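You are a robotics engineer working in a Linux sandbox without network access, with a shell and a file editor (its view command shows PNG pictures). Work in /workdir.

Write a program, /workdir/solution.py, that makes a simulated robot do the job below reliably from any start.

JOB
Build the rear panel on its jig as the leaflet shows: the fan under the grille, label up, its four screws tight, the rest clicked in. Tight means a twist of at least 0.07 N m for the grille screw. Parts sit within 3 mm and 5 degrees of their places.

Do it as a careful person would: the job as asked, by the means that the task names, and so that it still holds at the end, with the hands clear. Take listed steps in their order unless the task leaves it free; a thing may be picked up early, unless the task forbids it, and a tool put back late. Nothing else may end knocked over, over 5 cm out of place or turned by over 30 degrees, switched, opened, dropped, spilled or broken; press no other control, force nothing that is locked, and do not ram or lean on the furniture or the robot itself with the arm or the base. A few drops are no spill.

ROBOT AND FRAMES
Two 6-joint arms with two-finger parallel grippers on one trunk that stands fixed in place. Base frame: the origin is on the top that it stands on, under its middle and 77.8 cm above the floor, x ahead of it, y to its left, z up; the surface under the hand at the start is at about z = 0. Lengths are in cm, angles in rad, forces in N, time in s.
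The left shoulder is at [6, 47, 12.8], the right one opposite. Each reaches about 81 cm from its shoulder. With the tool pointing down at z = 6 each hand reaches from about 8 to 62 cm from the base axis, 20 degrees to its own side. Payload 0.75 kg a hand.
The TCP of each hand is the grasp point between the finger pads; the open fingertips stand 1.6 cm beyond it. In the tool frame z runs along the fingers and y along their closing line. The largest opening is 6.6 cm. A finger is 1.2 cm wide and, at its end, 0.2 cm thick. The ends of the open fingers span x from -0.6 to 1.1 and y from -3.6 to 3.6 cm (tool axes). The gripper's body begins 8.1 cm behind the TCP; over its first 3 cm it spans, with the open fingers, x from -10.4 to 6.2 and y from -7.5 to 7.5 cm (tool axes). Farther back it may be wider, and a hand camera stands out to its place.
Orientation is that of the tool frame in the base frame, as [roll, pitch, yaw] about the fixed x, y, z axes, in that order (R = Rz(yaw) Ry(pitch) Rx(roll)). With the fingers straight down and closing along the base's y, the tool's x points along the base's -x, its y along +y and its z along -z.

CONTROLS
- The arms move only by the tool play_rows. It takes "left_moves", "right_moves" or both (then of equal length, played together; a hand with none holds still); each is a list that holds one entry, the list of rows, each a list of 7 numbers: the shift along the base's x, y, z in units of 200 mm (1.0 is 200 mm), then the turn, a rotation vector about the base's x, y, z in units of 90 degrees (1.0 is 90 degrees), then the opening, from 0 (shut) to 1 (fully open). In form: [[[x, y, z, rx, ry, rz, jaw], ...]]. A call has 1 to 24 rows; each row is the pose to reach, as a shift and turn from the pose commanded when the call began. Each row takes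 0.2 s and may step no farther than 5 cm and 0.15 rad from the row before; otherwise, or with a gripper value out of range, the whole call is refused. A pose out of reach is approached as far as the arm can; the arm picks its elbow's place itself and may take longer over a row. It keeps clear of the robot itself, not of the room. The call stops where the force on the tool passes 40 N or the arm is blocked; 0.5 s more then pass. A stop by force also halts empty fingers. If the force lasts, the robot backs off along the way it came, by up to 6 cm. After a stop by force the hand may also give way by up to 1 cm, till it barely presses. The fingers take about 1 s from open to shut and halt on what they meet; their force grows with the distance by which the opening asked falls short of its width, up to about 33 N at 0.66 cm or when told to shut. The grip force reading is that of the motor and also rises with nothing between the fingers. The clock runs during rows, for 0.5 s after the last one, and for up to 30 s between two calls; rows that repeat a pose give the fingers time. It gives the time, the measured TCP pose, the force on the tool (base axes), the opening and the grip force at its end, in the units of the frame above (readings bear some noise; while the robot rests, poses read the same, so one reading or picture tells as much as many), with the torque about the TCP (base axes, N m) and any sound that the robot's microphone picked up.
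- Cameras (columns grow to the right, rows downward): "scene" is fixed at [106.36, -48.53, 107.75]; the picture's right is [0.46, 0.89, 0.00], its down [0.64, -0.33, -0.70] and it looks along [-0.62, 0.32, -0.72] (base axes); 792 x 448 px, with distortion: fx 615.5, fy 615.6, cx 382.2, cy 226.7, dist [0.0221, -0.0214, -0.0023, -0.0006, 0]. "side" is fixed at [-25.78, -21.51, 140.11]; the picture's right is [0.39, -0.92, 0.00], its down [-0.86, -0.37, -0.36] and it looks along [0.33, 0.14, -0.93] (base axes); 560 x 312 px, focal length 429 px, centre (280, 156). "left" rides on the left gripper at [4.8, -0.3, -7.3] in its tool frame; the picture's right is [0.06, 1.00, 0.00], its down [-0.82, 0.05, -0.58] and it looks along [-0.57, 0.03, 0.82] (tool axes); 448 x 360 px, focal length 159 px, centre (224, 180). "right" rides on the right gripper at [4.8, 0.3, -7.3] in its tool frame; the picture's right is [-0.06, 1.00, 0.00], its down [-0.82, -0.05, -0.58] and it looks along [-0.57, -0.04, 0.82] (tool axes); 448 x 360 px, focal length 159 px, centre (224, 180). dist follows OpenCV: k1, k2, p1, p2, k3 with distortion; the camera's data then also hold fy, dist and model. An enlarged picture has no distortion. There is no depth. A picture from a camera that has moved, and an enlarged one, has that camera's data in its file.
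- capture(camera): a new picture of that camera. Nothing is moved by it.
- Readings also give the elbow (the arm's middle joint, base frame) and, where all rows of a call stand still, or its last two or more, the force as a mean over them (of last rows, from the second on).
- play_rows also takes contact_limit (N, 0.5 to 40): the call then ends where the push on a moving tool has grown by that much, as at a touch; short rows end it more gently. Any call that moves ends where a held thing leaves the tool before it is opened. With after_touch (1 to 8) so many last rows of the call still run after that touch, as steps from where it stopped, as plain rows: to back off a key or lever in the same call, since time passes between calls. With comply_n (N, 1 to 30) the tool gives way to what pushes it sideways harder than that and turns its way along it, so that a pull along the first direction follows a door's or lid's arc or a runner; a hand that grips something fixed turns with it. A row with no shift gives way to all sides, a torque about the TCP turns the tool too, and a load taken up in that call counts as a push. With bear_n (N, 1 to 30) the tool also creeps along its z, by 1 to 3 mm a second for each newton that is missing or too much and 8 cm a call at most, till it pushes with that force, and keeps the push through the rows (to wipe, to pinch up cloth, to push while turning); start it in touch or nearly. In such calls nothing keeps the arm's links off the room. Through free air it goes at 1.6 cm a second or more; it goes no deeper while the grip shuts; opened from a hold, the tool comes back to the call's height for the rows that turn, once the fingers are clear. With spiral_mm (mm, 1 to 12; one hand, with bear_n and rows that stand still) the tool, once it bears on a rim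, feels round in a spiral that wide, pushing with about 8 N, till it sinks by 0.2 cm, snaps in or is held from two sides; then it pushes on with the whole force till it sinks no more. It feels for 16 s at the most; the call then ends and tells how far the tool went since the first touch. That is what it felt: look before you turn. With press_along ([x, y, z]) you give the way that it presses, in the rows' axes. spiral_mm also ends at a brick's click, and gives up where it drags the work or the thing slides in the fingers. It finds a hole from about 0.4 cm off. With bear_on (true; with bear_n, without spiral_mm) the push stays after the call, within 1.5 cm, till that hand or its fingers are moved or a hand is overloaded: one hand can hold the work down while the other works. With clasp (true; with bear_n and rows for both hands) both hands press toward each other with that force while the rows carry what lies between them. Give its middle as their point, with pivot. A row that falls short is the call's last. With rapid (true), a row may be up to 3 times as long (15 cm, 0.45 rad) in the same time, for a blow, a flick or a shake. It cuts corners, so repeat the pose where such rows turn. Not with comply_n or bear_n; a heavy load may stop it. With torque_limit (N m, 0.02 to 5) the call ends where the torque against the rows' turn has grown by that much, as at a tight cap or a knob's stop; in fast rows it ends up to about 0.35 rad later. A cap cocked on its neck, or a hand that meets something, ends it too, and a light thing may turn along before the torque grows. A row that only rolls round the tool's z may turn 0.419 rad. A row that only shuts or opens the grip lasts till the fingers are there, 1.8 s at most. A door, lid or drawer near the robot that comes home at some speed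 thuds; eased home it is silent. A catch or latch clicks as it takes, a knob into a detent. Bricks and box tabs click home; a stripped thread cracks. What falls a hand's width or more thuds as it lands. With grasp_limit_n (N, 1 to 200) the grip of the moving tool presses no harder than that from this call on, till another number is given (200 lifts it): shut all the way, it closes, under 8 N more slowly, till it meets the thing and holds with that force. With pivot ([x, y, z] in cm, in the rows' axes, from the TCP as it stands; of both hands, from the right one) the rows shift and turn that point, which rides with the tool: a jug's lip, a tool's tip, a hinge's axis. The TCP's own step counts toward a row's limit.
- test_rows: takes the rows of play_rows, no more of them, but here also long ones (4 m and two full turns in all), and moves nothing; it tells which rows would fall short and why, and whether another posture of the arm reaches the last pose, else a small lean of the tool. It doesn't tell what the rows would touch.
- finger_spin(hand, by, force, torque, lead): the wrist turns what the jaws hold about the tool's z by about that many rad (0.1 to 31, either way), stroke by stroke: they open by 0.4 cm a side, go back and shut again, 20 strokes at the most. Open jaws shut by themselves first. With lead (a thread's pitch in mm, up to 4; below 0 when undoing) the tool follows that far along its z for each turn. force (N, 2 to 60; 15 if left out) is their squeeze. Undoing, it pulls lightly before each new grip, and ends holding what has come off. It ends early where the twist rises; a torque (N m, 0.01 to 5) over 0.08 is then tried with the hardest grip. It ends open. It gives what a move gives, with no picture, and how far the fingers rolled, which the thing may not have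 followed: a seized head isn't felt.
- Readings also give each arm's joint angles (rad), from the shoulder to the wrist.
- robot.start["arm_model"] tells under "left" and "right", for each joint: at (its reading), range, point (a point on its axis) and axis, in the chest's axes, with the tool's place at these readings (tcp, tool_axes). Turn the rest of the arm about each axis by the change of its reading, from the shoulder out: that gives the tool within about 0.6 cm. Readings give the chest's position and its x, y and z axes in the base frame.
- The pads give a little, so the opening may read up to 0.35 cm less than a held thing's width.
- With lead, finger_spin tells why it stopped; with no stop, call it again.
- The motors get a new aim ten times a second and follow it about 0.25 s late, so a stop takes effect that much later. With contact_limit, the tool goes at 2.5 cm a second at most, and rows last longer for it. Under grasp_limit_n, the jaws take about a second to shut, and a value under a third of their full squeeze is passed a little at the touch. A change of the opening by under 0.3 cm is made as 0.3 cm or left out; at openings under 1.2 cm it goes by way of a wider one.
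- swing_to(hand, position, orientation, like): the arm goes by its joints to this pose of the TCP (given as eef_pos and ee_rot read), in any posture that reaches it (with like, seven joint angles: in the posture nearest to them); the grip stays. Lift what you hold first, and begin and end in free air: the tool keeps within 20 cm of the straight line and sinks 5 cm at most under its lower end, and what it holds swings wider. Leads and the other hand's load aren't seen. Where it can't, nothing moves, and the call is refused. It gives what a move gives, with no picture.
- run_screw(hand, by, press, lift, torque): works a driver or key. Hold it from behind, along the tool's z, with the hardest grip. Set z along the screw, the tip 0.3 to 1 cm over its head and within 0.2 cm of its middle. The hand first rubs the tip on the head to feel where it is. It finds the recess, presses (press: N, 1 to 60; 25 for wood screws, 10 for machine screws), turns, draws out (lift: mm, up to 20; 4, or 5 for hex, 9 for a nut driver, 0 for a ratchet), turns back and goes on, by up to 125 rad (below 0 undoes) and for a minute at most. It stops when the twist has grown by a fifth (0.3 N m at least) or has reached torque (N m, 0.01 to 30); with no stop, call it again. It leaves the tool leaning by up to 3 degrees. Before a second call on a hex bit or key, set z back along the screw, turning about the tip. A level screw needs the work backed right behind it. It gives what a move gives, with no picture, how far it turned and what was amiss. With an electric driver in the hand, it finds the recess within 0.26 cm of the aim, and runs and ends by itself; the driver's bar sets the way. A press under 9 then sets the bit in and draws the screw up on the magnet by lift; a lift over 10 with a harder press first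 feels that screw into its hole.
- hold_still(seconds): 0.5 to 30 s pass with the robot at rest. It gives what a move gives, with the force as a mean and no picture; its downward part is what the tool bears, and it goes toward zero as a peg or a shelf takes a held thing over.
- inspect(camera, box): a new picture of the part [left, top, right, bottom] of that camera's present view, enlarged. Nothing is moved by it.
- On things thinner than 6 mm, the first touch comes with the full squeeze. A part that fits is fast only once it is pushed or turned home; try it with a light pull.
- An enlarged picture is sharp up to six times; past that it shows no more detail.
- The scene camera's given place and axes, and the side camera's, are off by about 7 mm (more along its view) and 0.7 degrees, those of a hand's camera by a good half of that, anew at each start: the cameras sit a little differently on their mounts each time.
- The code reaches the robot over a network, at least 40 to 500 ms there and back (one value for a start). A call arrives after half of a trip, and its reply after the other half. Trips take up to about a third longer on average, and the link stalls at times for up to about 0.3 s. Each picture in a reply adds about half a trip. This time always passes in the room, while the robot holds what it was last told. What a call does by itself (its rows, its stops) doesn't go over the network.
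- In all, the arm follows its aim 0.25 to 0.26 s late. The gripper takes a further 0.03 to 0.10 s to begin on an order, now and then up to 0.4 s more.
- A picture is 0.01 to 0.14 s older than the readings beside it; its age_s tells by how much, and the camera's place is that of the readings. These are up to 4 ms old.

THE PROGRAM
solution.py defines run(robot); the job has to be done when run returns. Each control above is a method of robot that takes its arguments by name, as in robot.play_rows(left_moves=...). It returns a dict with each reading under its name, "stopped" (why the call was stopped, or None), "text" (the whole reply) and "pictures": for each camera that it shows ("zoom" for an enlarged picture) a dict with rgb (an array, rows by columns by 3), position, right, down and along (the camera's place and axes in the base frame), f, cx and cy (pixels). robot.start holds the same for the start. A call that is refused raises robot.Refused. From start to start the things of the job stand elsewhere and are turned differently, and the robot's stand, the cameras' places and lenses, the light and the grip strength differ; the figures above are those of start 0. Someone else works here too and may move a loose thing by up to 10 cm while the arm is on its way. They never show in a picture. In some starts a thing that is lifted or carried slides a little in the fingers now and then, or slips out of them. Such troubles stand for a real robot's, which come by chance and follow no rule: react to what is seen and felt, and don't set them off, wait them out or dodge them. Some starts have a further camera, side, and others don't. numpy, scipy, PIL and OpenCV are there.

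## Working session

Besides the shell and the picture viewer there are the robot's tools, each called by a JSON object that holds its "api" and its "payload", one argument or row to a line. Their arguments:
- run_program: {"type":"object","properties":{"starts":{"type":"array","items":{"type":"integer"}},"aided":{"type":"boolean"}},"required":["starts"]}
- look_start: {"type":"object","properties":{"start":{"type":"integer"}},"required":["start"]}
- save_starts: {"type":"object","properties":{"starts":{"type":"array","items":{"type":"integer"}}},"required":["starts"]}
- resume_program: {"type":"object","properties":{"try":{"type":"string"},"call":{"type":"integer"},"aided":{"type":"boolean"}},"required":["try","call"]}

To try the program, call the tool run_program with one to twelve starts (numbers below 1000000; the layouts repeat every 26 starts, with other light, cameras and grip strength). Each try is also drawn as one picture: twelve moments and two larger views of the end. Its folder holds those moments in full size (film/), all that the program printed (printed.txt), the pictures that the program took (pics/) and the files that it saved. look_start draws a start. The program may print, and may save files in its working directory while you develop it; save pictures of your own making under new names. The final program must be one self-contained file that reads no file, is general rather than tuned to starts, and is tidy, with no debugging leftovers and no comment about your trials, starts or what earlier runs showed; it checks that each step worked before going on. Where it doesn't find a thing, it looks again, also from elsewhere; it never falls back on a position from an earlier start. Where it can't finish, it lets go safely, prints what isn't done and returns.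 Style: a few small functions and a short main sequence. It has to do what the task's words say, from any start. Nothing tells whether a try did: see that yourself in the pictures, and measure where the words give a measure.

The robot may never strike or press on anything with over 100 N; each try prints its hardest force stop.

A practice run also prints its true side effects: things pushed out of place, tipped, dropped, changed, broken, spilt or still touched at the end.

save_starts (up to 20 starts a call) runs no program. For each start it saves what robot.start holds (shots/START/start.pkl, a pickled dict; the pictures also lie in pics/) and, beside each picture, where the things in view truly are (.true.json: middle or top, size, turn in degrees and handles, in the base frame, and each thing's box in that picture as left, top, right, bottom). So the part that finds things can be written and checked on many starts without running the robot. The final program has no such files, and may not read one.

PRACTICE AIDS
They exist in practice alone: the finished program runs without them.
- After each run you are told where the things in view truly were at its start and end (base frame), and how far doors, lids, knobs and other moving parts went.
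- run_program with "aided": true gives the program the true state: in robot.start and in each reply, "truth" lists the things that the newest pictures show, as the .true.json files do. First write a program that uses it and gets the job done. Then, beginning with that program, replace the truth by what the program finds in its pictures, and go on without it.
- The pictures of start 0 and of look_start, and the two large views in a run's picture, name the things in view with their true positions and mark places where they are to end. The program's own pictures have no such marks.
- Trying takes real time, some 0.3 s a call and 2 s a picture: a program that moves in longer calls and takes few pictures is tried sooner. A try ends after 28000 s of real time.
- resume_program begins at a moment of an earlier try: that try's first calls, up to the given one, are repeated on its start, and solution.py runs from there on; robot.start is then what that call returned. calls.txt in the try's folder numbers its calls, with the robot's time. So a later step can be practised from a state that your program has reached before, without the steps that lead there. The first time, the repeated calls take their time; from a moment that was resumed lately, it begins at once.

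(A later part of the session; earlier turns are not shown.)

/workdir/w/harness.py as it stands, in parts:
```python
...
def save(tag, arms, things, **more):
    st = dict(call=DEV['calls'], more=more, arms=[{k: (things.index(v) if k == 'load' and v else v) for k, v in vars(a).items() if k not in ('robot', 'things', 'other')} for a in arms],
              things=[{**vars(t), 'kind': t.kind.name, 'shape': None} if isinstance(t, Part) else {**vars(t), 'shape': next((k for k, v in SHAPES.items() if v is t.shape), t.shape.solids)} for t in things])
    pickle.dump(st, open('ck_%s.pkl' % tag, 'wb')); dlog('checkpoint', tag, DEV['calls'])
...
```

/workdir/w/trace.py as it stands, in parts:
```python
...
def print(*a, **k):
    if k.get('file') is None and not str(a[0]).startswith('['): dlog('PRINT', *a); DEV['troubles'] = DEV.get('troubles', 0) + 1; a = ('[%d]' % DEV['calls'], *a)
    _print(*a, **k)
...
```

{"api": "run_program", "payload": {
  "starts": [119,120,121,122,123,124,125,126,127,128,129,130]
}}

```text
start 119: the program ran to its end; ended at 2104 s after 1171 calls; force stops 0; side effects: none; picture: runs/088_start119/film.png
truly, at the start (base frame, cm): exhaust fan middle [19.0, 58.2, 1.3], turned 8.0 degrees; rear panel middle [40.6, 6.8, 0.8], turned -91.0 degrees; grille screw middle [23.2, 2.4, 1.4], turned -63.0 degrees; power inlet middle [41.3, 48.0, 1.3], turned 0.0 degrees; snap-in rocker middle [11.4, 24.7, 0.8], turned -101.0 degrees; port blank middle [41.2, 35.0, 0.9], turned -90.0 degrees; grommet middle [7.4, -22.6, 0.7], turned 145.0 degrees; grommet middle [11.9, -1.3, 0.7], turned -176.0 degrees; slot blank middle [30.2, 31.9, 0.9], turned -101.0 degrees; slot blank middle [13.6, 32.4, 0.9], turned -155.0 degrees; slot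 blank middle [32.4, 44.7, 0.9], turned 14.0 degrees; slot blank middle [49.6, 43.7, 0.9], turned 106.0 degrees; electric cross screwdriver middle [34.4, -27.3, 15.9], turned -90.0 degrees; way bar (green end pushed in: it drives in; red: o middle [33.9, -27.3, 10.8], slid to 0.5 (shut -0.5, open 0.5); electric cross screwdriver shaft middle [34.5, -27.3, 5.5], turned to 0.0 degrees (shut 0.0, open 360.0); cross screwdriver middle [34.5, -18.6, 10.1], turned -90.0 degrees
truly, at the end (base frame, cm): exhaust fan middle [25.8, 16.0, 2.3], turned -90.0 degrees; rear panel middle [25.8, 8.0, 4.3], turned -90.0 degrees; power inlet middle [23.8, 22.0, 3.1], turned -90.0 degrees; snap-in rocker middle [27.9, 22.0, 3.4], turned -90.0 degrees; port blank middle [23.7, 5.8, 4.0], turned -90.0 degrees; grommet middle [28.2, 3.6, 3.7], turned 37.0 degrees; grommet middle [28.2, 8.0, 3.7], turned -107.0 degrees; slot blank middle [25.8, -0.9, 4.0], turned -90.0 degrees; slot blank middle [25.8, -2.9, 4.0], turned -90.0 degrees; slot blank middle [25.8, -4.9, 4.0], turned -90.0 degrees; slot blank middle [25.8, -7.0, 4.0], turned 90.0 degrees; electric cross screwdriver middle [34.4, -27.3, 15.9], turned -90.0 degrees; way bar (green end pushed in: it drives in; red: o middle [33.9, -27.3, 10.8], slid to 0.5 (shut -0.5, open 0.5); cross screwdriver middle [34.5, -18.6, 10.1], turned -90.0 degrees; divider middle [24.0, -76.5, 4.4], turned -90.0 degrees; divider middle [24.0, -80.1, 4.4], turned -90.0 degrees
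truly, parts that move: way bar (green end pushed in: it drives in; red: o slides from -5 (shut) to 5 (open) mm: 5 at the start, 5 to 5 on the way, 5 at the end; electric cross screwdriver shaft turns from 0 (shut) to 360 (open) degrees: 0 at the start, 0 to 0 on the way, 0 at the end; exhaust fan rotor turns from 0 (shut) to 360 (open) degrees: 0 at the start, 0 to 1.2 on the way, 0.6 at the end
fit grommet 1: the grommet has sprung out again
The rear panel is built.

start 120: the program ran to its end; ended at 2528 s after 1470 calls; force stops 0; side effects: none; picture: runs/088_start120/film.png
truly, at the start (base frame, cm): exhaust fan middle [14.1, 16.7, 1.3], turned -35.0 degrees; rear panel middle [35.3, -2.8, 0.8], turned -93.0 degrees; grille screw middle [2.5, -11.5, 0.4], turned -94.0 degrees; grille screw middle [22.8, -12.9, 1.4], turned 170.0 degrees; grille screw middle [10.0, -28.1, 0.4], turned -34.0 degrees; power inlet middle [18.8, 34.6, 1.3], turned -101.0 degrees; snap-in rocker middle [-2.5, 17.2, 0.8], turned 28.0 degrees; port blank middle [40.1, 29.1, 0.9], turned -168.0 degrees; grommet middle [2.1, -21.9, 0.7], turned -58.0 degrees; grommet middle [0.5, -15.1, 0.7], turned -107.0 degrees; slot blank middle [26.9, 27.0, 0.9], turned 147.0 degrees; slot blank middle [27.6, 19.2, 0.9], turned -83.0 degrees; slot blank middle [2.5, 26.4, 0.9], turned -146.0 degrees; slot blank middle [31.6, 41.8, 0.9], turned -41.0 degrees; cross screwdriver middle [29.5, -33.6, 10.1], turned -90.0 degrees; rear panel leaflet middle [55.2, -12.2, 13.3], turned -82.0 degrees
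truly, at the end (base frame, cm): exhaust fan middle [20.8, 1.0, 2.3], turned -90.0 degrees; rear panel middle [20.8, -7.0, 4.3], turned -90.0 degrees; grille screw middle [23.3, -1.5, 3.4], turned 135.0 degrees; grille screw middle [18.3, 3.5, 3.4], turned -125.0 degrees; grille screw middle [23.3, 3.5, 3.4], turned 102.0 degrees; grille screw middle [18.3, -1.5, 3.4], turned -172.0 degrees; power inlet middle [18.8, 7.0, 3.1], turned -90.0 degrees; snap-in rocker middle [22.9, 7.0, 3.4], turned -90.0 degrees; port blank middle [18.7, -9.2, 4.0], turned 90.0 degrees; grommet middle [23.2, -11.4, 3.7], turned -110.0 degrees; grommet middle [23.2, -7.0, 3.7], turned 164.0 degrees; slot blank middle [20.8, -18.0, 4.0], turned -90.0 degrees; slot blank middle [20.8, -15.9, 4.0], turned 90.0 degrees; slot blank middle [20.8, -20.0, 4.0], turned -90.0 degrees; slot blank middle [20.8, -22.0, 4.0], turned 90.0 degrees; electric cross screwdriver middle [29.4, -42.3, 15.9], turned -90.0 degrees
truly, parts that move: way bar (green end pushed in: it drives in; red: o slides from -5 (shut) to 5 (open) mm: 5 at the start, 5 to 5 on the way, 5 at the end; exhaust fan rotor turns from 0 (shut) to 360 (open) degrees: 0 at the start, -2.5 to 0 on the way, -2.1 at the end; electric cross screwdriver shaft turns from 0 (shut) to 360 (open) degrees: 0 at the start, 0 to 0 on the way, 0 at the end
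fit inlet 1: the inlet does not go in
The rear panel is built.

start 121: the program ran to its end; ended at 2650 s after 1568 calls; force stops 0; side effects: none; picture: runs/088_start121/film.png
truly, at the start (base frame, cm): exhaust fan middle [18.0, 26.3, 1.3], turned -118.0 degrees; rear panel middle [34.9, -10.2, 0.8], turned -95.0 degrees; grille screw middle [19.4, -17.6, 1.4], turned -39.0 degrees; power inlet middle [8.8, 16.5, 1.3], turned 178.0 degrees; snap-in rocker middle [1.6, 35.0, 0.8], turned -118.0 degrees; port blank middle [38.9, 14.9, 0.9], turned -102.0 degrees; grommet middle [9.6, -4.2, 0.7], turned 40.0 degrees; grommet middle [8.7, -21.9, 0.7], turned 132.0 degrees; slot blank middle [21.1, 41.4, 0.9], turned -136.0 degrees; slot blank middle [55.1, 19.9, 0.9], turned -129.0 degrees; slot blank middle [23.0, 17.7, 0.9], turned 122.0 degrees; slot blank middle [29.4, 27.9, 0.9], turned 167.0 degrees; rear panel leaflet middle [53.6, -8.5, 13.3], turned -89.0 degrees; cross screwdriver middle [29.5, -33.6, 10.1], turned -90.0 degrees; exhaust fan rotor middle [18.0, 26.3, 1.2], turned to 0.0 degrees (shut 0.0, open 360.0); electric cross screwdriver middle [29.4, -42.3, 15.9], turned -90.0 degrees
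truly, at the end (base frame, cm): exhaust fan middle [20.8, 1.0, 2.3], turned -90.0 degrees; rear panel middle [20.8, -7.0, 4.3], turned -90.0 degrees; power inlet middle [18.8, 7.0, 3.1], turned -90.0 degrees; snap-in rocker middle [22.9, 7.0, 3.4], turned -90.0 degrees; port blank middle [18.7, -9.2, 4.0], turned 90.0 degrees; grommet middle [23.2, -7.0, 3.7], turned 40.0 degrees; grommet middle [23.2, -11.4, 3.7], turned 84.0 degrees; slot blank middle [20.8, -22.0, 4.0], turned -90.0 degrees; slot blank middle [20.8, -20.0, 4.0], turned -90.0 degrees; slot blank middle [20.8, -15.9, 4.0], turned -90.0 degrees; slot blank middle [20.8, -17.9, 4.0], turned -90.0 degrees; electric cross screwdriver middle [29.4, -42.3, 15.9], turned -90.0 degrees; way bar (green end pushed in: it drives in; red: o middle [28.9, -42.3, 10.8], slid to 0.5 (shut -0.5, open 0.5); cross screwdriver middle [29.5, -33.6, 10.1], turned -90.0 degrees
truly, parts that move: exhaust fan rotor turns from 0 (shut) to 360 (open) degrees: 0 at the start, -1.5 to 0.6 on the way, -1.2 at the end; way bar (green end pushed in: it drives in; red: o slides from -5 (shut) to 5 (open) mm: 5 at the start, 5 to 5 on the way, 5 at the end; electric cross screwdriver shaft turns from 0 (shut) to 360 (open) degrees: 0 at the start, 0 to 0 on the way, 0 at the end
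The rear panel is built.

start 122: the program ran to its end; ended at 2414 s after 1360 calls; force stops 1, the hardest at 42 N; side effects: none; picture: runs/088_start122/film.png
truly, at the start (base frame, cm): exhaust fan middle [32.3, 30.6, 1.3], turned -44.0 degrees; rear panel middle [42.1, 2.2, 0.8], turned -88.0 degrees; grille screw middle [18.2, -12.8, 0.4], turned -109.0 degrees; grille screw middle [14.6, -9.4, 0.4], turned -12.0 degrees; grille screw middle [5.8, -13.9, 0.4], turned -40.0 degrees; grille screw middle [33.6, -4.4, 0.4], turned -152.0 degrees; power inlet middle [13.8, 0.5, 1.3], turned 115.0 degrees; snap-in rocker middle [15.2, 22.8, 0.8], turned -31.0 degrees; port blank middle [33.7, 41.3, 0.9], turned -147.0 degrees; grommet middle [26.4, -34.2, 0.7], turned 27.0 degrees; grommet middle [12.7, -31.1, 0.7], turned 142.0 degrees; slot blank middle [29.7, 23.4, 0.9], turned 91.0 degrees; slot blank middle [55.4, 27.5, 0.9], turned -116.0 degrees; slot blank middle [9.1, 10.1, 0.9], turned 131.0 degrees; slot blank middle [45.1, 33.3, 0.9], turned -133.0 degrees; cross screwdriver middle [34.5, -28.6, 10.1], turned -90.0 degrees
truly, at the end (base frame, cm): exhaust fan middle [25.8, 6.0, 2.3], turned -90.0 degrees; rear panel middle [25.8, -2.0, 4.3], turned -90.0 degrees; grille screw middle [28.3, 3.5, 3.4], turned 167.0 degrees; grille screw middle [23.3, 3.5, 3.4], turned -130.0 degrees; grille screw middle [23.3, 8.5, 3.4], turned -100.0 degrees; power inlet middle [23.8, 12.0, 3.1], turned -90.0 degrees; snap-in rocker middle [27.9, 12.0, 3.4], turned -90.0 degrees; port blank middle [23.7, -4.2, 4.0], turned 90.0 degrees; grommet middle [28.2, -2.0, 3.7], turned -93.0 degrees; grommet middle [28.2, -6.4, 3.7], turned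 92.0 degrees; slot blank middle [25.8, -13.0, 4.0], turned -90.0 degrees; slot blank middle [25.8, -17.0, 4.0], turned 90.0 degrees; slot blank middle [25.8, -10.9, 4.0], turned 90.0 degrees; slot blank middle [25.8, -15.0, 4.0], turned 90.0 degrees; electric cross screwdriver middle [34.4, -37.3, 15.9], turned -90.0 degrees; way bar (green end pushed in: it drives in; red: o middle [33.9, -37.3, 10.8], slid to 0.5 (shut -0.5, open 0.5)
truly, parts that move: exhaust fan rotor turns from 0 (shut) to 360 (open) degrees: 0 at the start, -0.8 to 1 on the way, 0.8 at the end; way bar (green end pushed in: it drives in; red: o slides from -5 (shut) to 5 (open) mm: 5 at the start, 5 to 5 on the way, 5 at the end
fit grommet 1: the grommet does not click
fit slot blank 3: the slot blank is not where it was
The rear panel is built.

start 123: the program ran to its end; ended at 2882 s after 1433 calls; force stops 0; side effects: none; picture: runs/088_start123/film.png
truly, at the start (base frame, cm): exhaust fan middle [56.2, 26.4, 1.3], turned -104.0 degrees; rear panel middle [40.2, 5.0, 0.8], turned -94.0 degrees; grille screw middle [18.3, 11.1, 0.4], turned -114.0 degrees; grille screw middle [28.5, 1.0, 1.4], turned -117.0 degrees; grille screw middle [31.8, -9.1, 1.4], turned 141.0 degrees; grille screw middle [23.5, -3.2, 1.4], turned -37.0 degrees; power inlet middle [20.9, 33.3, 1.3], turned -33.0 degrees; snap-in rocker middle [13.9, 30.6, 0.8], turned 54.0 degrees; port blank middle [21.6, 43.4, 0.9], turned 91.0 degrees; grommet middle [14.9, -6.9, 0.7], turned 106.0 degrees; grommet middle [26.0, -18.5, 0.7], turned 84.0 degrees; slot blank middle [48.1, 33.3, 0.9], turned -79.0 degrees; slot blank middle [5.5, 12.4, 0.9], turned -6.0 degrees; slot blank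 middle [3.7, 31.8, 0.9], turned 29.0 degrees; slot blank middle [35.6, 43.6, 0.9], turned 146.0 degrees; electric cross screwdriver middle [34.4, -32.3, 15.9], turned -90.0 degrees
truly, at the end (base frame, cm): exhaust fan middle [25.8, 11.0, 2.3], turned -90.0 degrees; rear panel middle [25.8, 3.0, 4.3], turned -90.0 degrees; grille screw middle [23.3, 8.5, 3.4], turned -128.0 degrees; power inlet middle [23.8, 17.0, 3.1], turned -90.0 degrees; snap-in rocker middle [27.9, 17.0, 3.4], turned -90.0 degrees; port blank middle [23.7, 0.8, 4.0], turned 90.0 degrees; grommet middle [28.2, 3.0, 3.7], turned 156.0 degrees; grommet middle [28.2, -1.4, 3.7], turned -55.0 degrees; slot blank middle [25.8, -10.0, 4.0], turned 90.0 degrees; slot blank middle [25.8, -5.9, 4.0], turned 90.0 degrees; slot blank middle [25.8, -8.0, 4.0], turned -90.0 degrees; slot blank middle [25.8, -12.0, 4.0], turned 90.0 degrees; electric cross screwdriver middle [34.4, -32.3, 15.9], turned -90.0 degrees; way bar (green end pushed in: it drives in; red: o middle [33.9, -32.3, 10.8], slid to 0.5 (shut -0.5, open 0.5); electric cross screwdriver shaft middle [34.5, -32.3, 5.5], turned to 0.0 degrees (shut 0.0, open 360.0); cross screwdriver middle [34.5, -23.6, 10.1], turned -90.0 degrees
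truly, parts that move: exhaust fan rotor turns from 0 (shut) to 360 (open) degrees: 0 at the start, -0.9 to 0.1 on the way, -0.7 at the end; way bar (green end pushed in: it drives in; red: o slides from -5 (shut) to 5 (open) mm: 5 at the start, 5 to 5 on the way, 5 at the end; electric cross screwdriver shaft turns from 0 (shut) to 360 (open) degrees: 0 at the start, 0 to 0 on the way, 0 at the end
The rear panel is built.

start 124: the program ran to its end; ended at 2473 s after 1410 calls; force stops 0; side effects: none; picture: runs/088_start124/film.png
truly, at the start (base frame, cm): exhaust fan middle [6.6, 13.7, 1.3], turned 81.0 degrees; rear panel middle [40.9, -3.4, 0.8], turned 95.0 degrees; grille screw middle [12.6, -33.4, 0.4], turned -117.0 degrees; grille screw middle [17.0, -16.5, 0.4], turned 34.0 degrees; grille screw middle [25.1, -26.5, 0.4], turned -130.0 degrees; grille screw middle [16.8, -20.0, 0.4], turned -60.0 degrees; power inlet middle [48.2, 31.5, 1.3], turned -106.0 degrees; snap-in rocker middle [23.7, 32.7, 0.8], turned -87.0 degrees; port blank middle [41.7, 25.1, 0.9], turned -78.0 degrees; grommet middle [5.0, -24.6, 0.7], turned -65.0 degrees; grommet middle [13.9, -3.9, 0.7], turned 107.0 degrees; slot blank middle [31.2, 24.7, 0.9], turned 97.0 degrees; slot blank middle [22.9, 23.6, 0.9], turned 20.0 degrees; slot blank middle [30.9, 33.6, 0.9], turned -15.0 degrees; slot blank middle [37.9, 44.7, 0.9], turned -133.0 degrees; cross screwdriver middle [34.5, -28.6, 10.1], turned -90.0 degrees
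truly, at the end (base frame, cm): exhaust fan middle [25.8, 6.0, 2.3], turned -90.0 degrees; rear panel middle [25.8, -2.0, 4.3], turned -90.0 degrees; grille screw middle [28.3, 3.5, 3.4], turned 155.0 degrees; power inlet middle [23.8, 12.0, 3.1], turned -90.0 degrees; snap-in rocker middle [27.9, 12.0, 3.4], turned -90.0 degrees; port blank middle [23.7, -4.2, 4.0], turned -90.0 degrees; grommet middle [28.2, -6.4, 3.7], turned -157.0 degrees; grommet middle [28.2, -2.0, 3.7], turned 75.0 degrees; slot blank middle [25.8, -13.0, 4.0], turned -90.0 degrees; slot blank middle [25.8, -10.9, 4.0], turned -90.0 degrees; slot blank middle [25.8, -15.0, 4.0], turned -90.0 degrees; slot blank middle [25.8, -17.0, 4.0], turned 90.0 degrees; electric cross screwdriver middle [34.4, -37.3, 15.9], turned -90.0 degrees; way bar (green end pushed in: it drives in; red: o middle [33.9, -37.3, 10.8], slid to 0.5 (shut -0.5, open 0.5); cross screwdriver middle [34.5, -28.6, 10.1], turned -90.0 degrees; electric cross screwdriver shaft middle [34.5, -37.3, 5.5], turned to 0.0 degrees (shut 0.0, open 360.0)
truly, parts that move: exhaust fan rotor turns from 0 (shut) to 360 (open) degrees: 0 at the start, -1 to 0.1 on the way, -0.1 at the end; way bar (green end pushed in: it drives in; red: o slides from -5 (shut) to 5 (open) mm: 5 at the start, 5 to 5 on the way, 5 at the end; electric cross screwdriver shaft turns from 0 (shut) to 360 (open) degrees: 0 at the start, 0 to 0 on the way, 0 at the end
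The rear panel is built.

start 125: the program ran to its end; ended at 2868 s after 1478 calls; force stops 0; side effects: none; picture: runs/088_start125/film.png
truly, at the start (base frame, cm): exhaust fan middle [5.0, 20.2, 1.3], turned 155.0 degrees; rear panel middle [39.0, -4.6, 0.8], turned -90.0 degrees; grille screw middle [14.8, -4.3, 0.4], turned 78.0 degrees; grille screw middle [24.8, -41.9, 0.4], turned -67.0 degrees; grille screw middle [27.1, 6.4, 1.4], turned -65.0 degrees; grille screw middle [26.4, -38.8, 0.4], turned -129.0 degrees; power inlet middle [14.2, 15.7, 1.3], turned 157.0 degrees; snap-in rocker middle [37.4, 20.3, 0.8], turned 156.0 degrees; port blank middle [34.5, 40.2, 0.9], turned 164.0 degrees; grommet middle [6.1, -25.0, 0.7], turned 126.0 degrees; grommet middle [15.3, -14.6, 0.7], turned -28.0 degrees; slot blank middle [13.1, 5.0, 0.9], turned -51.0 degrees; slot blank middle [59.6, 26.3, 0.9], turned -99.0 degrees; slot blank middle [22.4, 27.2, 0.9], turned -97.0 degrees; slot blank middle [49.2, 21.0, 0.9], turned 92.0 degrees; cross screwdriver middle [34.5, -28.6, 10.1], turned -90.0 degrees
truly, at the end (base frame, cm): exhaust fan middle [25.8, 6.0, 2.3], turned -90.0 degrees; rear panel middle [25.8, -2.0, 4.3], turned -90.0 degrees; power inlet middle [23.8, 12.0, 3.1], turned -90.0 degrees; snap-in rocker middle [27.9, 12.0, 3.4], turned -89.0 degrees; port blank middle [23.7, -4.2, 4.0], turned 90.0 degrees; grommet middle [28.2, -6.4, 3.7], turned 86.0 degrees; grommet middle [28.2, -2.0, 3.7], turned -97.0 degrees; slot blank middle [25.8, -10.9, 4.0], turned -90.0 degrees; slot blank middle [25.8, -17.0, 4.0], turned 90.0 degrees; slot blank middle [25.8, -13.0, 4.0], turned 90.0 degrees; slot blank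 middle [25.8, -15.0, 4.0], turned -90.0 degrees; electric cross screwdriver middle [34.4, -37.3, 15.9], turned -90.0 degrees; way bar (green end pushed in: it drives in; red: o middle [33.9, -37.3, 10.8], slid to 0.5 (shut -0.5, open 0.5); cross screwdriver middle [34.5, -28.6, 10.1], turned -90.0 degrees
truly, parts that move: way bar (green end pushed in: it drives in; red: o slides from -5 (shut) to 5 (open) mm: 5 at the start, 5 to 5 on the way, 5 at the end; exhaust fan rotor turns from 0 (shut) to 360 (open) degrees: 0 at the start, -2.3 to 0.1 on the way, -2.3 at the end
The rear panel is built.

start 126: the program ran to its end; ended at 2853 s after 1358 calls; force stops 0; side effects: none; picture: runs/088_start126/film.png
truly, at the start (base frame, cm): exhaust fan middle [1.8, 13.5, 1.3], turned -61.0 degrees; rear panel middle [42.3, 0.4, 0.8], turned -91.0 degrees; grille screw middle [27.7, -14.0, 1.4], turned -113.0 degrees; grille screw middle [-1.2, -13.3, 0.4], turned -143.0 degrees; grille screw middle [20.8, 3.3, 1.4], turned -83.0 degrees; power inlet middle [32.0, 25.0, 1.3], turned 46.0 degrees; snap-in rocker middle [12.1, 2.2, 0.8], turned -33.0 degrees; port blank middle [15.8, 21.9, 0.9], turned -112.0 degrees; grommet middle [44.6, -20.3, 0.7], turned -84.0 degrees; grommet middle [22.0, -40.5, 0.7], turned 10.0 degrees; slot blank middle [36.9, 25.8, 0.9], turned -178.0 degrees; slot blank middle [49.0, 23.2, 0.9], turned 71.0 degrees; slot blank middle [38.7, 33.0, 0.9], turned -81.0 degrees; slot blank middle [18.4, 37.3, 0.9], turned -85.0 degrees; cross screwdriver middle [34.5, -28.6, 10.1], turned -90.0 degrees; electric cross screwdriver middle [34.4, -37.3, 15.9], turned -90.0 degrees
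truly, at the end (base frame, cm): exhaust fan middle [25.8, 6.0, 2.3], turned -90.0 degrees; rear panel middle [25.8, -2.0, 4.3], turned -90.0 degrees; grille screw middle [23.3, 3.5, 3.4], turned -163.0 degrees; grille screw middle [28.3, 3.5, 3.4], turned 113.0 degrees; grille screw middle [23.3, 8.5, 3.4], turned 114.0 degrees; power inlet middle [23.8, 12.0, 3.1], turned -90.0 degrees; snap-in rocker middle [27.9, 12.0, 3.4], turned -90.0 degrees; port blank middle [23.7, -4.2, 4.0], turned -90.0 degrees; grommet middle [28.2, -2.0, 3.7], turned -116.0 degrees; grommet middle [28.2, -6.4, 3.7], turned 105.0 degrees; slot blank middle [25.8, -10.9, 4.0], turned 90.0 degrees; slot blank middle [25.8, -13.0, 4.0], turned 90.0 degrees; slot blank middle [25.8, -15.0, 4.0], turned 90.0 degrees; slot blank middle [25.8, -17.0, 4.0], turned 90.0 degrees; electric cross screwdriver middle [34.4, -37.3, 15.9], turned -90.0 degrees; way bar (green end pushed in: it drives in; red: o middle [33.9, -37.3, 10.8], slid to 0.5 (shut -0.5, open 0.5)
truly, parts that move: way bar (green end pushed in: it drives in; red: o slides from -5 (shut) to 5 (open) mm: 5 at the start, 5 to 5 on the way, 5 at the end; exhaust fan rotor turns from 0 (shut) to 360 (open) degrees: 0 at the start, -1.1 to 0.3 on the way, -0.3 at the end; electric cross screwdriver shaft turns from 0 (shut) to 360 (open) degrees: 0 at the start, 0 to 0 on the way, 0 at the end
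clear the jig: the screw is not where it was
The rear panel is built.

start 127: the program ran to its end; ended at 2669 s after 1501 calls; force stops 0; side effects: none; picture: runs/088_start127/film.png
truly, at the start (base frame, cm): exhaust fan middle [37.7, 26.1, 1.3], turned -156.0 degrees; rear panel middle [41.6, -0.2, 0.8], turned -95.0 degrees; grille screw middle [40.5, -21.6, 0.4], turned -56.0 degrees; grille screw middle [6.1, -11.3, 0.4], turned 6.0 degrees; grille screw middle [16.9, -35.1, 0.4], turned 99.0 degrees; power inlet middle [7.2, 10.2, 1.3], turned -160.0 degrees; snap-in rocker middle [1.5, 35.5, 0.8], turned 5.0 degrees; port blank middle [49.8, 31.8, 0.9], turned 161.0 degrees; grommet middle [6.3, -4.3, 0.7], turned 175.0 degrees; grommet middle [9.6, -25.1, 0.7], turned 179.0 degrees; slot blank middle [40.7, 42.6, 0.9], turned -85.0 degrees; slot blank middle [22.7, 45.4, 0.9], turned -76.0 degrees; slot blank middle [2.2, 25.2, 0.9], turned -66.0 degrees; slot blank middle [15.4, 24.6, 0.9], turned 47.0 degrees; electric cross screwdriver middle [34.4, -37.3, 15.9], turned -90.0 degrees; way bar (green end pushed in: it drives in; red: o middle [33.9, -37.3, 10.8], slid to 0.5 (shut -0.5, open 0.5)
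truly, at the end (base frame, cm): exhaust fan middle [25.8, 6.0, 2.3], turned -90.0 degrees; rear panel middle [25.8, -2.0, 4.3], turned -90.0 degrees; power inlet middle [23.8, 12.0, 3.1], turned -90.0 degrees; snap-in rocker middle [27.9, 12.0, 3.4], turned -90.0 degrees; port blank middle [23.7, -4.2, 4.0], turned 90.0 degrees; grommet middle [28.2, -2.0, 3.7], turned -145.0 degrees; grommet middle [28.2, -6.4, 3.7], turned 121.0 degrees; slot blank middle [25.8, -14.9, 4.0], turned 90.0 degrees; slot blank middle [25.8, -17.0, 4.0], turned 90.0 degrees; slot blank middle [25.8, -12.9, 4.0], turned -90.0 degrees; slot blank middle [25.8, -10.9, 4.0], turned -90.0 degrees; electric cross screwdriver middle [34.4, -37.3, 15.9], turned -90.0 degrees; way bar (green end pushed in: it drives in; red: o middle [33.9, -37.3, 10.8], slid to 0.5 (shut -0.5, open 0.5); cross screwdriver middle [34.5, -28.6, 10.1], turned -90.0 degrees
truly, parts that move: way bar (green end pushed in: it drives in; red: o slides from -5 (shut) to 5 (open) mm: 5 at the start, 5 to 5 on the way, 5 at the end; exhaust fan rotor turns from 0 (shut) to 360 (open) degrees: 0 at the start, -0.5 to 0.6 on the way, 0.1 at the end
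fit screw 4: the screw is not where it was
The rear panel is built.

start 128: the program ran to its end; ended at 2967 s after 1472 calls; force stops 0; side effects: none; picture: runs/088_start128/film.png
truly, at the start (base frame, cm): exhaust fan middle [7.6, -16.0, 1.3], turned -73.0 degrees; rear panel middle [35.9, -5.0, 0.8], turned -85.0 degrees; grille screw middle [1.5, -31.6, 0.4], turned -144.0 degrees; power inlet middle [14.5, 16.6, 1.3], turned -177.0 degrees; snap-in rocker middle [1.9, 31.7, 0.8], turned -62.0 degrees; port blank middle [45.2, 20.6, 0.9], turned 124.0 degrees; grommet middle [21.5, -39.7, 0.7], turned -54.0 degrees; grommet middle [-2.0, -26.9, 0.7], turned -57.0 degrees; slot blank middle [35.4, 42.7, 0.9], turned -77.0 degrees; slot blank middle [19.1, 25.4, 0.9], turned -155.0 degrees; slot blank middle [17.9, 39.5, 0.9], turned 165.0 degrees; slot blank middle [35.2, 28.0, 0.9], turned 83.0 degrees; cross screwdriver middle [29.5, -33.6, 10.1], turned -90.0 degrees; electric cross screwdriver middle [29.4, -42.3, 15.9], turned -90.0 degrees; way bar (green end pushed in: it drives in; red: o middle [28.9, -42.3, 10.8], slid to 0.5 (shut -0.5, open 0.5); rear panel leaflet middle [57.0, -11.4, 13.3], turned -93.0 degrees
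truly, at the end (base frame, cm): exhaust fan middle [20.8, 1.0, 2.3], turned -90.0 degrees; rear panel middle [20.8, -7.0, 4.3], turned -90.0 degrees; power inlet middle [18.8, 7.0, 3.1], turned -91.0 degrees; snap-in rocker middle [22.9, 7.0, 3.4], turned -90.0 degrees; port blank middle [18.7, -9.2, 4.0], turned -90.0 degrees; grommet middle [23.2, -11.4, 3.7], turned 170.0 degrees; grommet middle [23.2, -7.0, 3.7], turned -166.0 degrees; slot blank middle [20.8, -22.0, 4.0], turned 90.0 degrees; slot blank middle [20.8, -15.9, 4.0], turned 90.0 degrees; slot blank middle [20.8, -20.0, 4.0], turned -90.0 degrees; slot blank middle [20.8, -17.9, 4.0], turned -90.0 degrees; electric cross screwdriver middle [29.4, -42.3, 15.9], turned -90.0 degrees; way bar (green end pushed in: it drives in; red: o middle [28.9, -42.3, 10.8], slid to 0.5 (shut -0.5, open 0.5); cross screwdriver middle [29.5, -33.6, 10.1], turned -90.0 degrees
truly, parts that move: way bar (green end pushed in: it drives in; red: o slides from -5 (shut) to 5 (open) mm: 5 at the start, 5 to 5 on the way, 5 at the end; exhaust fan rotor turns from 0 (shut) to 360 (open) degrees: 0 at the start, -0.3 to 1 on the way, 0.8 at the end; electric cross screwdriver shaft turns from 0 (shut) to 360 (open) degrees: 0 at the start, 0 to 0 on the way, 0 at the end
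fit screw 1: the screw is not where it was
The rear panel is built.

start 129: the program ran to its end; ended at 2421 s after 1366 calls; force stops 0; side effects: none; picture: runs/088_start129/film.png
truly, at the start (base frame, cm): exhaust fan middle [5.5, 15.8, 1.3], turned 112.0 degrees; rear panel middle [36.5, 2.1, 0.8], turned -94.0 degrees; grille screw middle [18.9, 1.2, 1.4], turned -75.0 degrees; grille screw middle [9.1, -27.6, 0.4], turned -168.0 degrees; grille screw middle [8.6, 0.1, 0.4], turned -29.0 degrees; grille screw middle [8.8, -21.3, 0.4], turned 39.0 degrees; power inlet middle [23.3, 33.7, 1.3], turned 138.0 degrees; snap-in rocker middle [19.6, 27.8, 0.8], turned 132.0 degrees; port blank middle [32.8, 31.4, 0.9], turned 96.0 degrees; grommet middle [14.4, -34.2, 0.7], turned 122.0 degrees; grommet middle [9.8, 8.0, 0.7], turned -145.0 degrees; slot blank middle [3.6, 31.8, 0.9], turned -80.0 degrees; slot blank middle [43.7, 35.5, 0.9], turned -95.0 degrees; slot blank middle [43.1, 44.7, 0.9], turned -176.0 degrees; slot blank middle [22.7, 40.8, 0.9], turned -147.0 degrees; cross screwdriver middle [29.5, -23.6, 10.1], turned -90.0 degrees
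truly, at the end (base frame, cm): exhaust fan middle [20.8, 11.0, 2.3], turned -90.0 degrees; rear panel middle [20.8, 3.0, 4.3], turned -90.0 degrees; grille screw middle [23.3, 13.5, 3.4], turned 80.0 degrees; grille screw middle [18.3, 8.5, 3.4], turned -118.0 degrees; grille screw middle [18.3, 13.5, 3.4], turned 109.0 degrees; grille screw middle [23.3, 8.5, 3.4], turned 148.0 degrees; power inlet middle [18.8, 17.0, 3.1], turned -90.0 degrees; snap-in rocker middle [22.9, 17.0, 3.4], turned -90.0 degrees; port blank middle [18.7, 0.8, 4.0], turned 90.0 degrees; grommet middle [23.2, -1.4, 3.7], turned 71.0 degrees; grommet middle [23.2, 3.0, 3.7], turned -95.0 degrees; slot blank middle [20.8, -5.9, 4.0], turned 90.0 degrees; slot blank middle [20.8, -9.9, 4.0], turned 90.0 degrees; slot blank middle [20.8, -12.0, 4.0], turned -90.0 degrees; slot blank middle [20.8, -7.9, 4.0], turned -90.0 degrees; electric cross screwdriver middle [29.4, -32.3, 15.9], turned -90.0 degrees
truly, parts that move: exhaust fan rotor turns from 0 (shut) to 360 (open) degrees: 0 at the start, -1 to 0.6 on the way, -0.6 at the end; way bar (green end pushed in: it drives in; red: o slides from -5 (shut) to 5 (open) mm: 5 at the start, 5 to 5 on the way, 5 at the end; electric cross screwdriver shaft turns from 0 (shut) to 360 (open) degrees: 0 at the start, 0 to 0 on the way, 0 at the end
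fit screw 1: the screw is not where it was
The rear panel is built.

start 130: the program ran to its end; ended at 2834 s after 1400 calls; force stops 0; side effects: none; picture: runs/088_start130/film.png
truly, at the start (base frame, cm): exhaust fan middle [15.1, -4.4, 1.3], turned -85.0 degrees; rear panel middle [40.4, 1.8, 0.8], turned -90.0 degrees; grille screw middle [32.8, -8.6, 0.7], turned 41.0 degrees; grille screw middle [26.7, -5.8, 1.4], turned -34.0 degrees; grille screw middle [36.3, -19.0, 0.4], turned 0.0 degrees; grille screw middle [8.8, -14.6, 0.4], turned -157.0 degrees; power inlet middle [33.5, 45.3, 1.3], turned 176.0 degrees; snap-in rocker middle [25.5, 34.8, 0.8], turned -49.0 degrees; port blank middle [33.0, 25.5, 0.9], turned -155.0 degrees; grommet middle [22.8, -46.9, 0.7], turned 113.0 degrees; grommet middle [14.6, -30.0, 0.7], turned 161.0 degrees; slot blank middle [49.0, 23.5, 0.9], turned -67.0 degrees; slot blank middle [40.6, 37.5, 0.9], turned 177.0 degrees; slot blank middle [21.9, 27.4, 0.9], turned -115.0 degrees; slot blank middle [17.6, 15.4, 0.9], turned -177.0 degrees; cross screwdriver middle [34.5, -28.6, 10.1], turned -90.0 degrees
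truly, at the end (base frame, cm): exhaust fan middle [25.8, 6.0, 2.3], turned -90.0 degrees; rear panel middle [25.8, -2.0, 4.3], turned -90.0 degrees; grille screw middle [23.3, 3.5, 3.4], turned -171.0 degrees; grille screw middle [28.3, 3.5, 3.4], turned 135.0 degrees; grille screw middle [28.3, 8.5, 3.4], turned 143.0 degrees; power inlet middle [23.8, 12.0, 3.1], turned -90.0 degrees; snap-in rocker middle [27.9, 12.0, 3.4], turned -90.0 degrees; port blank middle [23.7, -4.2, 4.0], turned 90.0 degrees; grommet middle [28.2, -6.4, 3.7], turned 154.0 degrees; grommet middle [28.2, -2.0, 3.7], turned 111.0 degrees; slot blank middle [25.8, -14.9, 4.0], turned 90.0 degrees; slot blank middle [25.8, -17.0, 4.0], turned 90.0 degrees; slot blank middle [25.8, -12.9, 4.0], turned 90.0 degrees; slot blank middle [25.8, -10.9, 4.0], turned -90.0 degrees; electric cross screwdriver middle [34.4, -37.3, 15.9], turned -90.0 degrees; way bar (green end pushed in: it drives in; red: o middle [33.9, -37.3, 10.8], slid to 0.5 (shut -0.5, open 0.5)
truly, parts that move: exhaust fan rotor turns from 0 (shut) to 360 (open) degrees: 0 at the start, -0.3 to 0.3 on the way, -0.2 at the end; way bar (green end pushed in: it drives in; red: o slides from -5 (shut) to 5 (open) mm: 5 at the start, 5 to 5 on the way, 5 at the end; electric cross screwdriver shaft turns from 0 (shut) to 360 (open) degrees: 0 at the start, 0 to 0 on the way, 0 at the end
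fit screw 1: the screw is not where it was
The rear panel is built.
```

```bash
cd /workdir; ls runs/088_start119/ runs/088_start119/film; ls runs/088_start119/pics | wc -l; ls runs/088_start119/pics | tail -6; grep -c . runs/088_start119/calls.txt; grep -n "torque_limit" runs/088_start119/calls.txt | tail -2 | cut -c1-200; sed -n '700,704p' runs/088_start119/calls.txt | cut -c1-200; cat w/fp.py
```

```text
runs/088_start119/:
calls.txt
film
film.png
pics
printed.txt
solution.py

runs/088_start119/film:
00_0s.png
01_54s.png
02_103s.png
03_186s.png
04_310s.png
05_491s.png
06_711s.png
07_875s.png
08_1081s.png
09_1401s.png
10_1726s.png
11_2104s.png
396
993_zoom.json
993_zoom.png
995_zoom.json
995_zoom.png
999_zoom.json
999_zoom.png
1171
700 1285.0 s play_rows
701 1286.0 s play_rows
702 1290.3 s play_rows
703 1291.6 s play_rows
704 1292.9 s play_rows
"""fp.py COLS SCALE RUN n n n... : montage of a final run's own pictures, upright, labelled with the camera's place"""
import sys, glob, json, cv2, numpy as np
from PIL import Image
cols, k, run = int(sys.argv[1]), float(sys.argv[2]), sys.argv[3]; ims = []
F = sorted(glob.glob('/workdir/runs/%s/pics/*.png' % run), key=lambda f: int(f.split('/')[-1].split('_')[0]))
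for a in sys.argv[4:]:
    lo, hi = (a.split('-') * 2)[:2]
    for f in F:
        n = int(f.split('/')[-1].split('_')[0])
        if int(lo) <= n <= int(hi):
            j = json.load(open(f[:-3] + 'json')); im = np.array(Image.open(f).convert('RGB'))[::-1, ::-1]
            im = cv2.resize((255 * (im / 255.) ** .75).astype(np.uint8), None, fx=k, fy=k, interpolation=cv2.INTER_AREA)
            cv2.putText(im, '%d %s' % (n, np.round(j['position']).astype(int).tolist()), (2, 12), 0, .45, (255, 255, 0), 1); ims.append(im)
H = max(i.shape[0] for i in ims); W = max(i.shape[1] for i in ims); o = np.zeros((H * ((len(ims) + cols - 1) // cols), W * cols, 3), np.uint8)
for j, i in enumerate(ims): o[j // cols * H:j // cols * H + i.shape[0], j % cols * W:j % cols * W + i.shape[1]] = i
Image.fromarray(o).save('/workdir/w/m.png'); print(len(ims))
```

View /workdir/runs/088_start119/film.png

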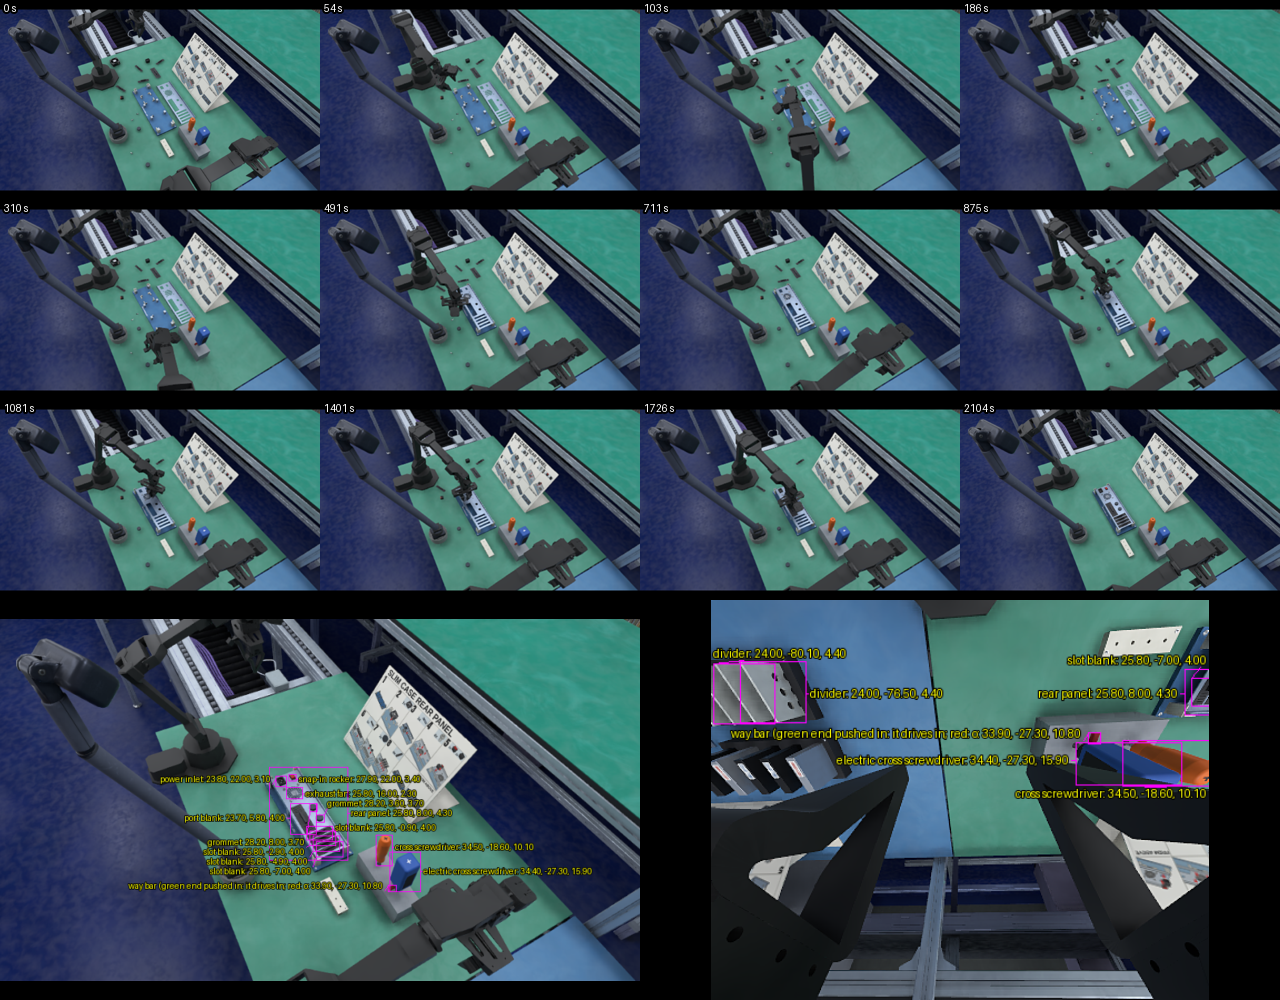

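```bash
cd /workdir; cat > w/t51.py <<'E'
"""close pictures of each screw after its tightening, from a final run's own pictures"""
import sys, glob, json, cv2, numpy as np
from PIL import Image
rows=[]
for d in sorted(glob.glob('/workdir/runs/%s_start*'%sys.argv[1])):
    F=sorted(glob.glob(d+'/pics/*_zoom.png'),key=lambda f:int(f.split('/')[-1].split('_')[0])); N=[int(f.split('/')[-1].split('_')[0]) for f in F]
    after=[f for f,a,b in zip(F[1:],N,N[1:]) if b-a>60]      # the look that follows a long run of strokes
    ims=[]
    for f in after[:4] if len(after)<=4 else after:
        im=np.array(Image.open(f).convert('RGB'))[::-1,::-1]; im=(255*(im/255.)**.75).astype(np.uint8)[40:320,84:364]
        im=cv2.resize(im,(170,170),interpolation=cv2.INTER_AREA); cv2.putText(im,d[-3:]+' '+f.split('/')[-1][:4],(2,12),0,.45,(255,255,0),1); ims.append(im)
    print(d,len(after)); rows.append(np.hstack((ims+[np.zeros((170,170,3),np.uint8)]*4)[:4]))
Image.fromarray(np.vstack([np.hstack(rows[i:i+2]) for i in range(0,len(rows),2)])).save('/workdir/w/m.png')
E
python w/t51.py 088
```

```text
/workdir/runs/088_start119 5
/workdir/runs/088_start120 5
/workdir/runs/088_start121 5
/workdir/runs/088_start122 5
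/workdir/runs/088_start123 5
/workdir/runs/088_start124 5
/workdir/runs/088_start125 5
/workdir/runs/088_start126 5
/workdir/runs/088_start127 6
/workdir/runs/088_start128 5
/workdir/runs/088_start129 5
/workdir/runs/088_start130 5
```

View /workdir/w/m.png

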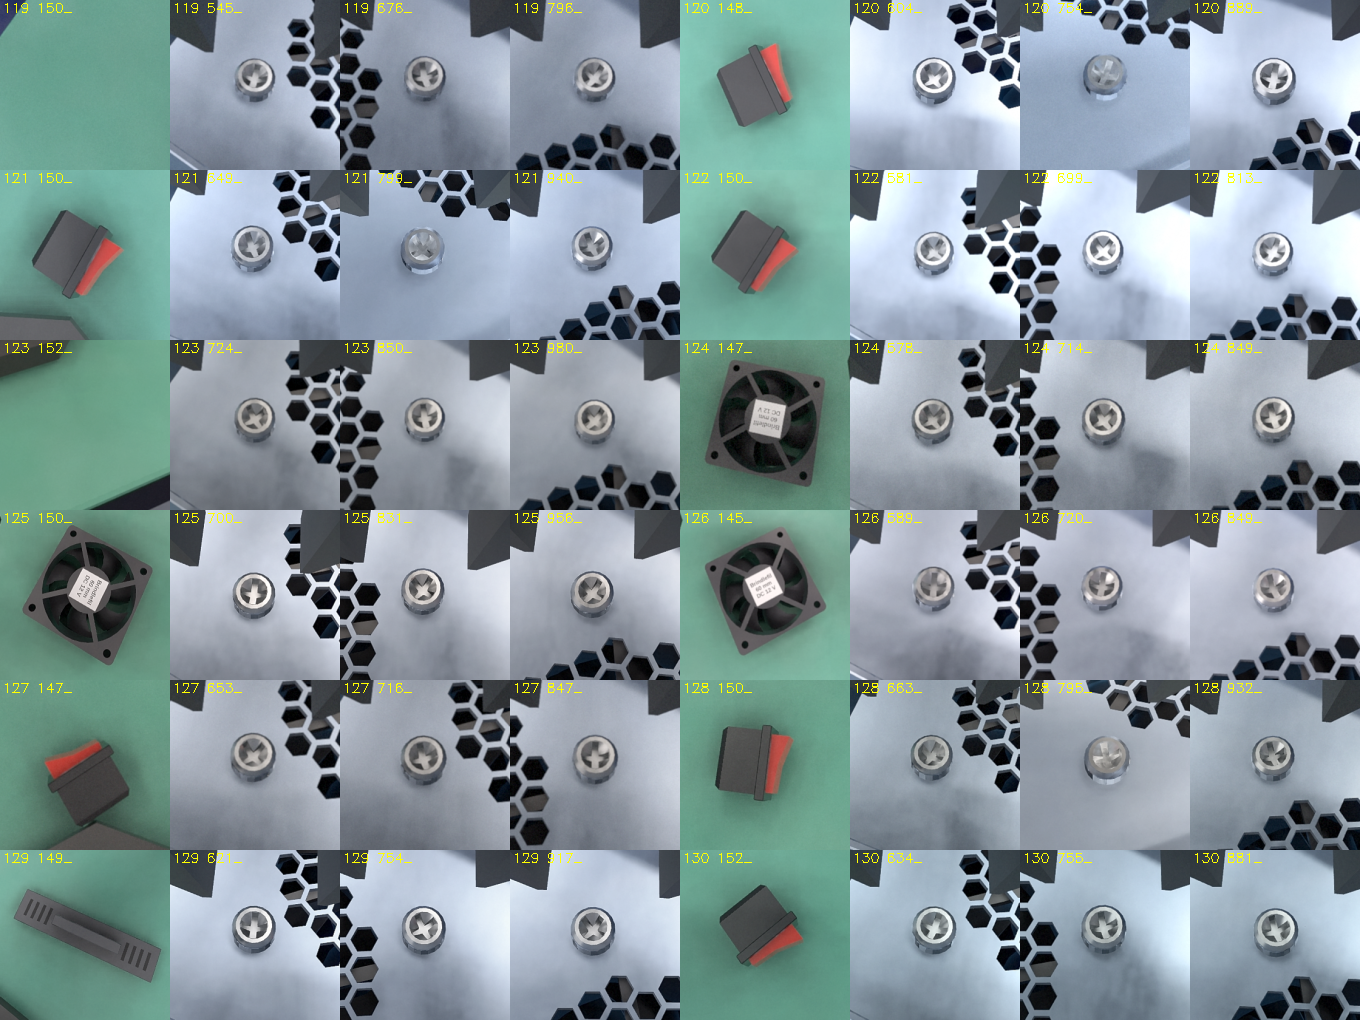

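```bash
cd /workdir; sed -i 's/for f in after\[:4\] if len(after)<=4 else after:/for f in after[-2:]:/; s/\*4)\[:4\]))/*2)[:2]))/; s/rows\[i:i+2\]) for i in range(0,len(rows),2)/rows[i:i+4]) for i in range(0,len(rows),4)/' w/t51.py; python w/t51.py 088 >/dev/null; grep -h -o "heard: [a-z ,]*" runs/08[157]_*/dev.txt runs/077_*/dev.txt | sort | uniq -c; for f in runs/077_*/dev.txt runs/08[157]_*/dev.txt; do awk -v f=$f '/STEP/{s=$0} /heard:.*(pop|crack|thud)/{match($0,/heard:[^|]*/); print f, s, $1, substr($0,RSTART,RLENGTH)}' $f; done
```

```text
      4 heard: pop
    201 heard: snap
    217 heard: snap 
runs/077_start48/dev.txt [1127] STEP fit grommet 1 [1154] heard: pop
runs/081_start79/dev.txt [1228] STEP fit grommet 1 [1261] heard: pop
runs/081_start81/dev.txt [1035] STEP fit grommet 1 [1074] heard: pop
runs/087_start118/dev.txt [1105] STEP fit inlet 1 [1146] heard: pop
```

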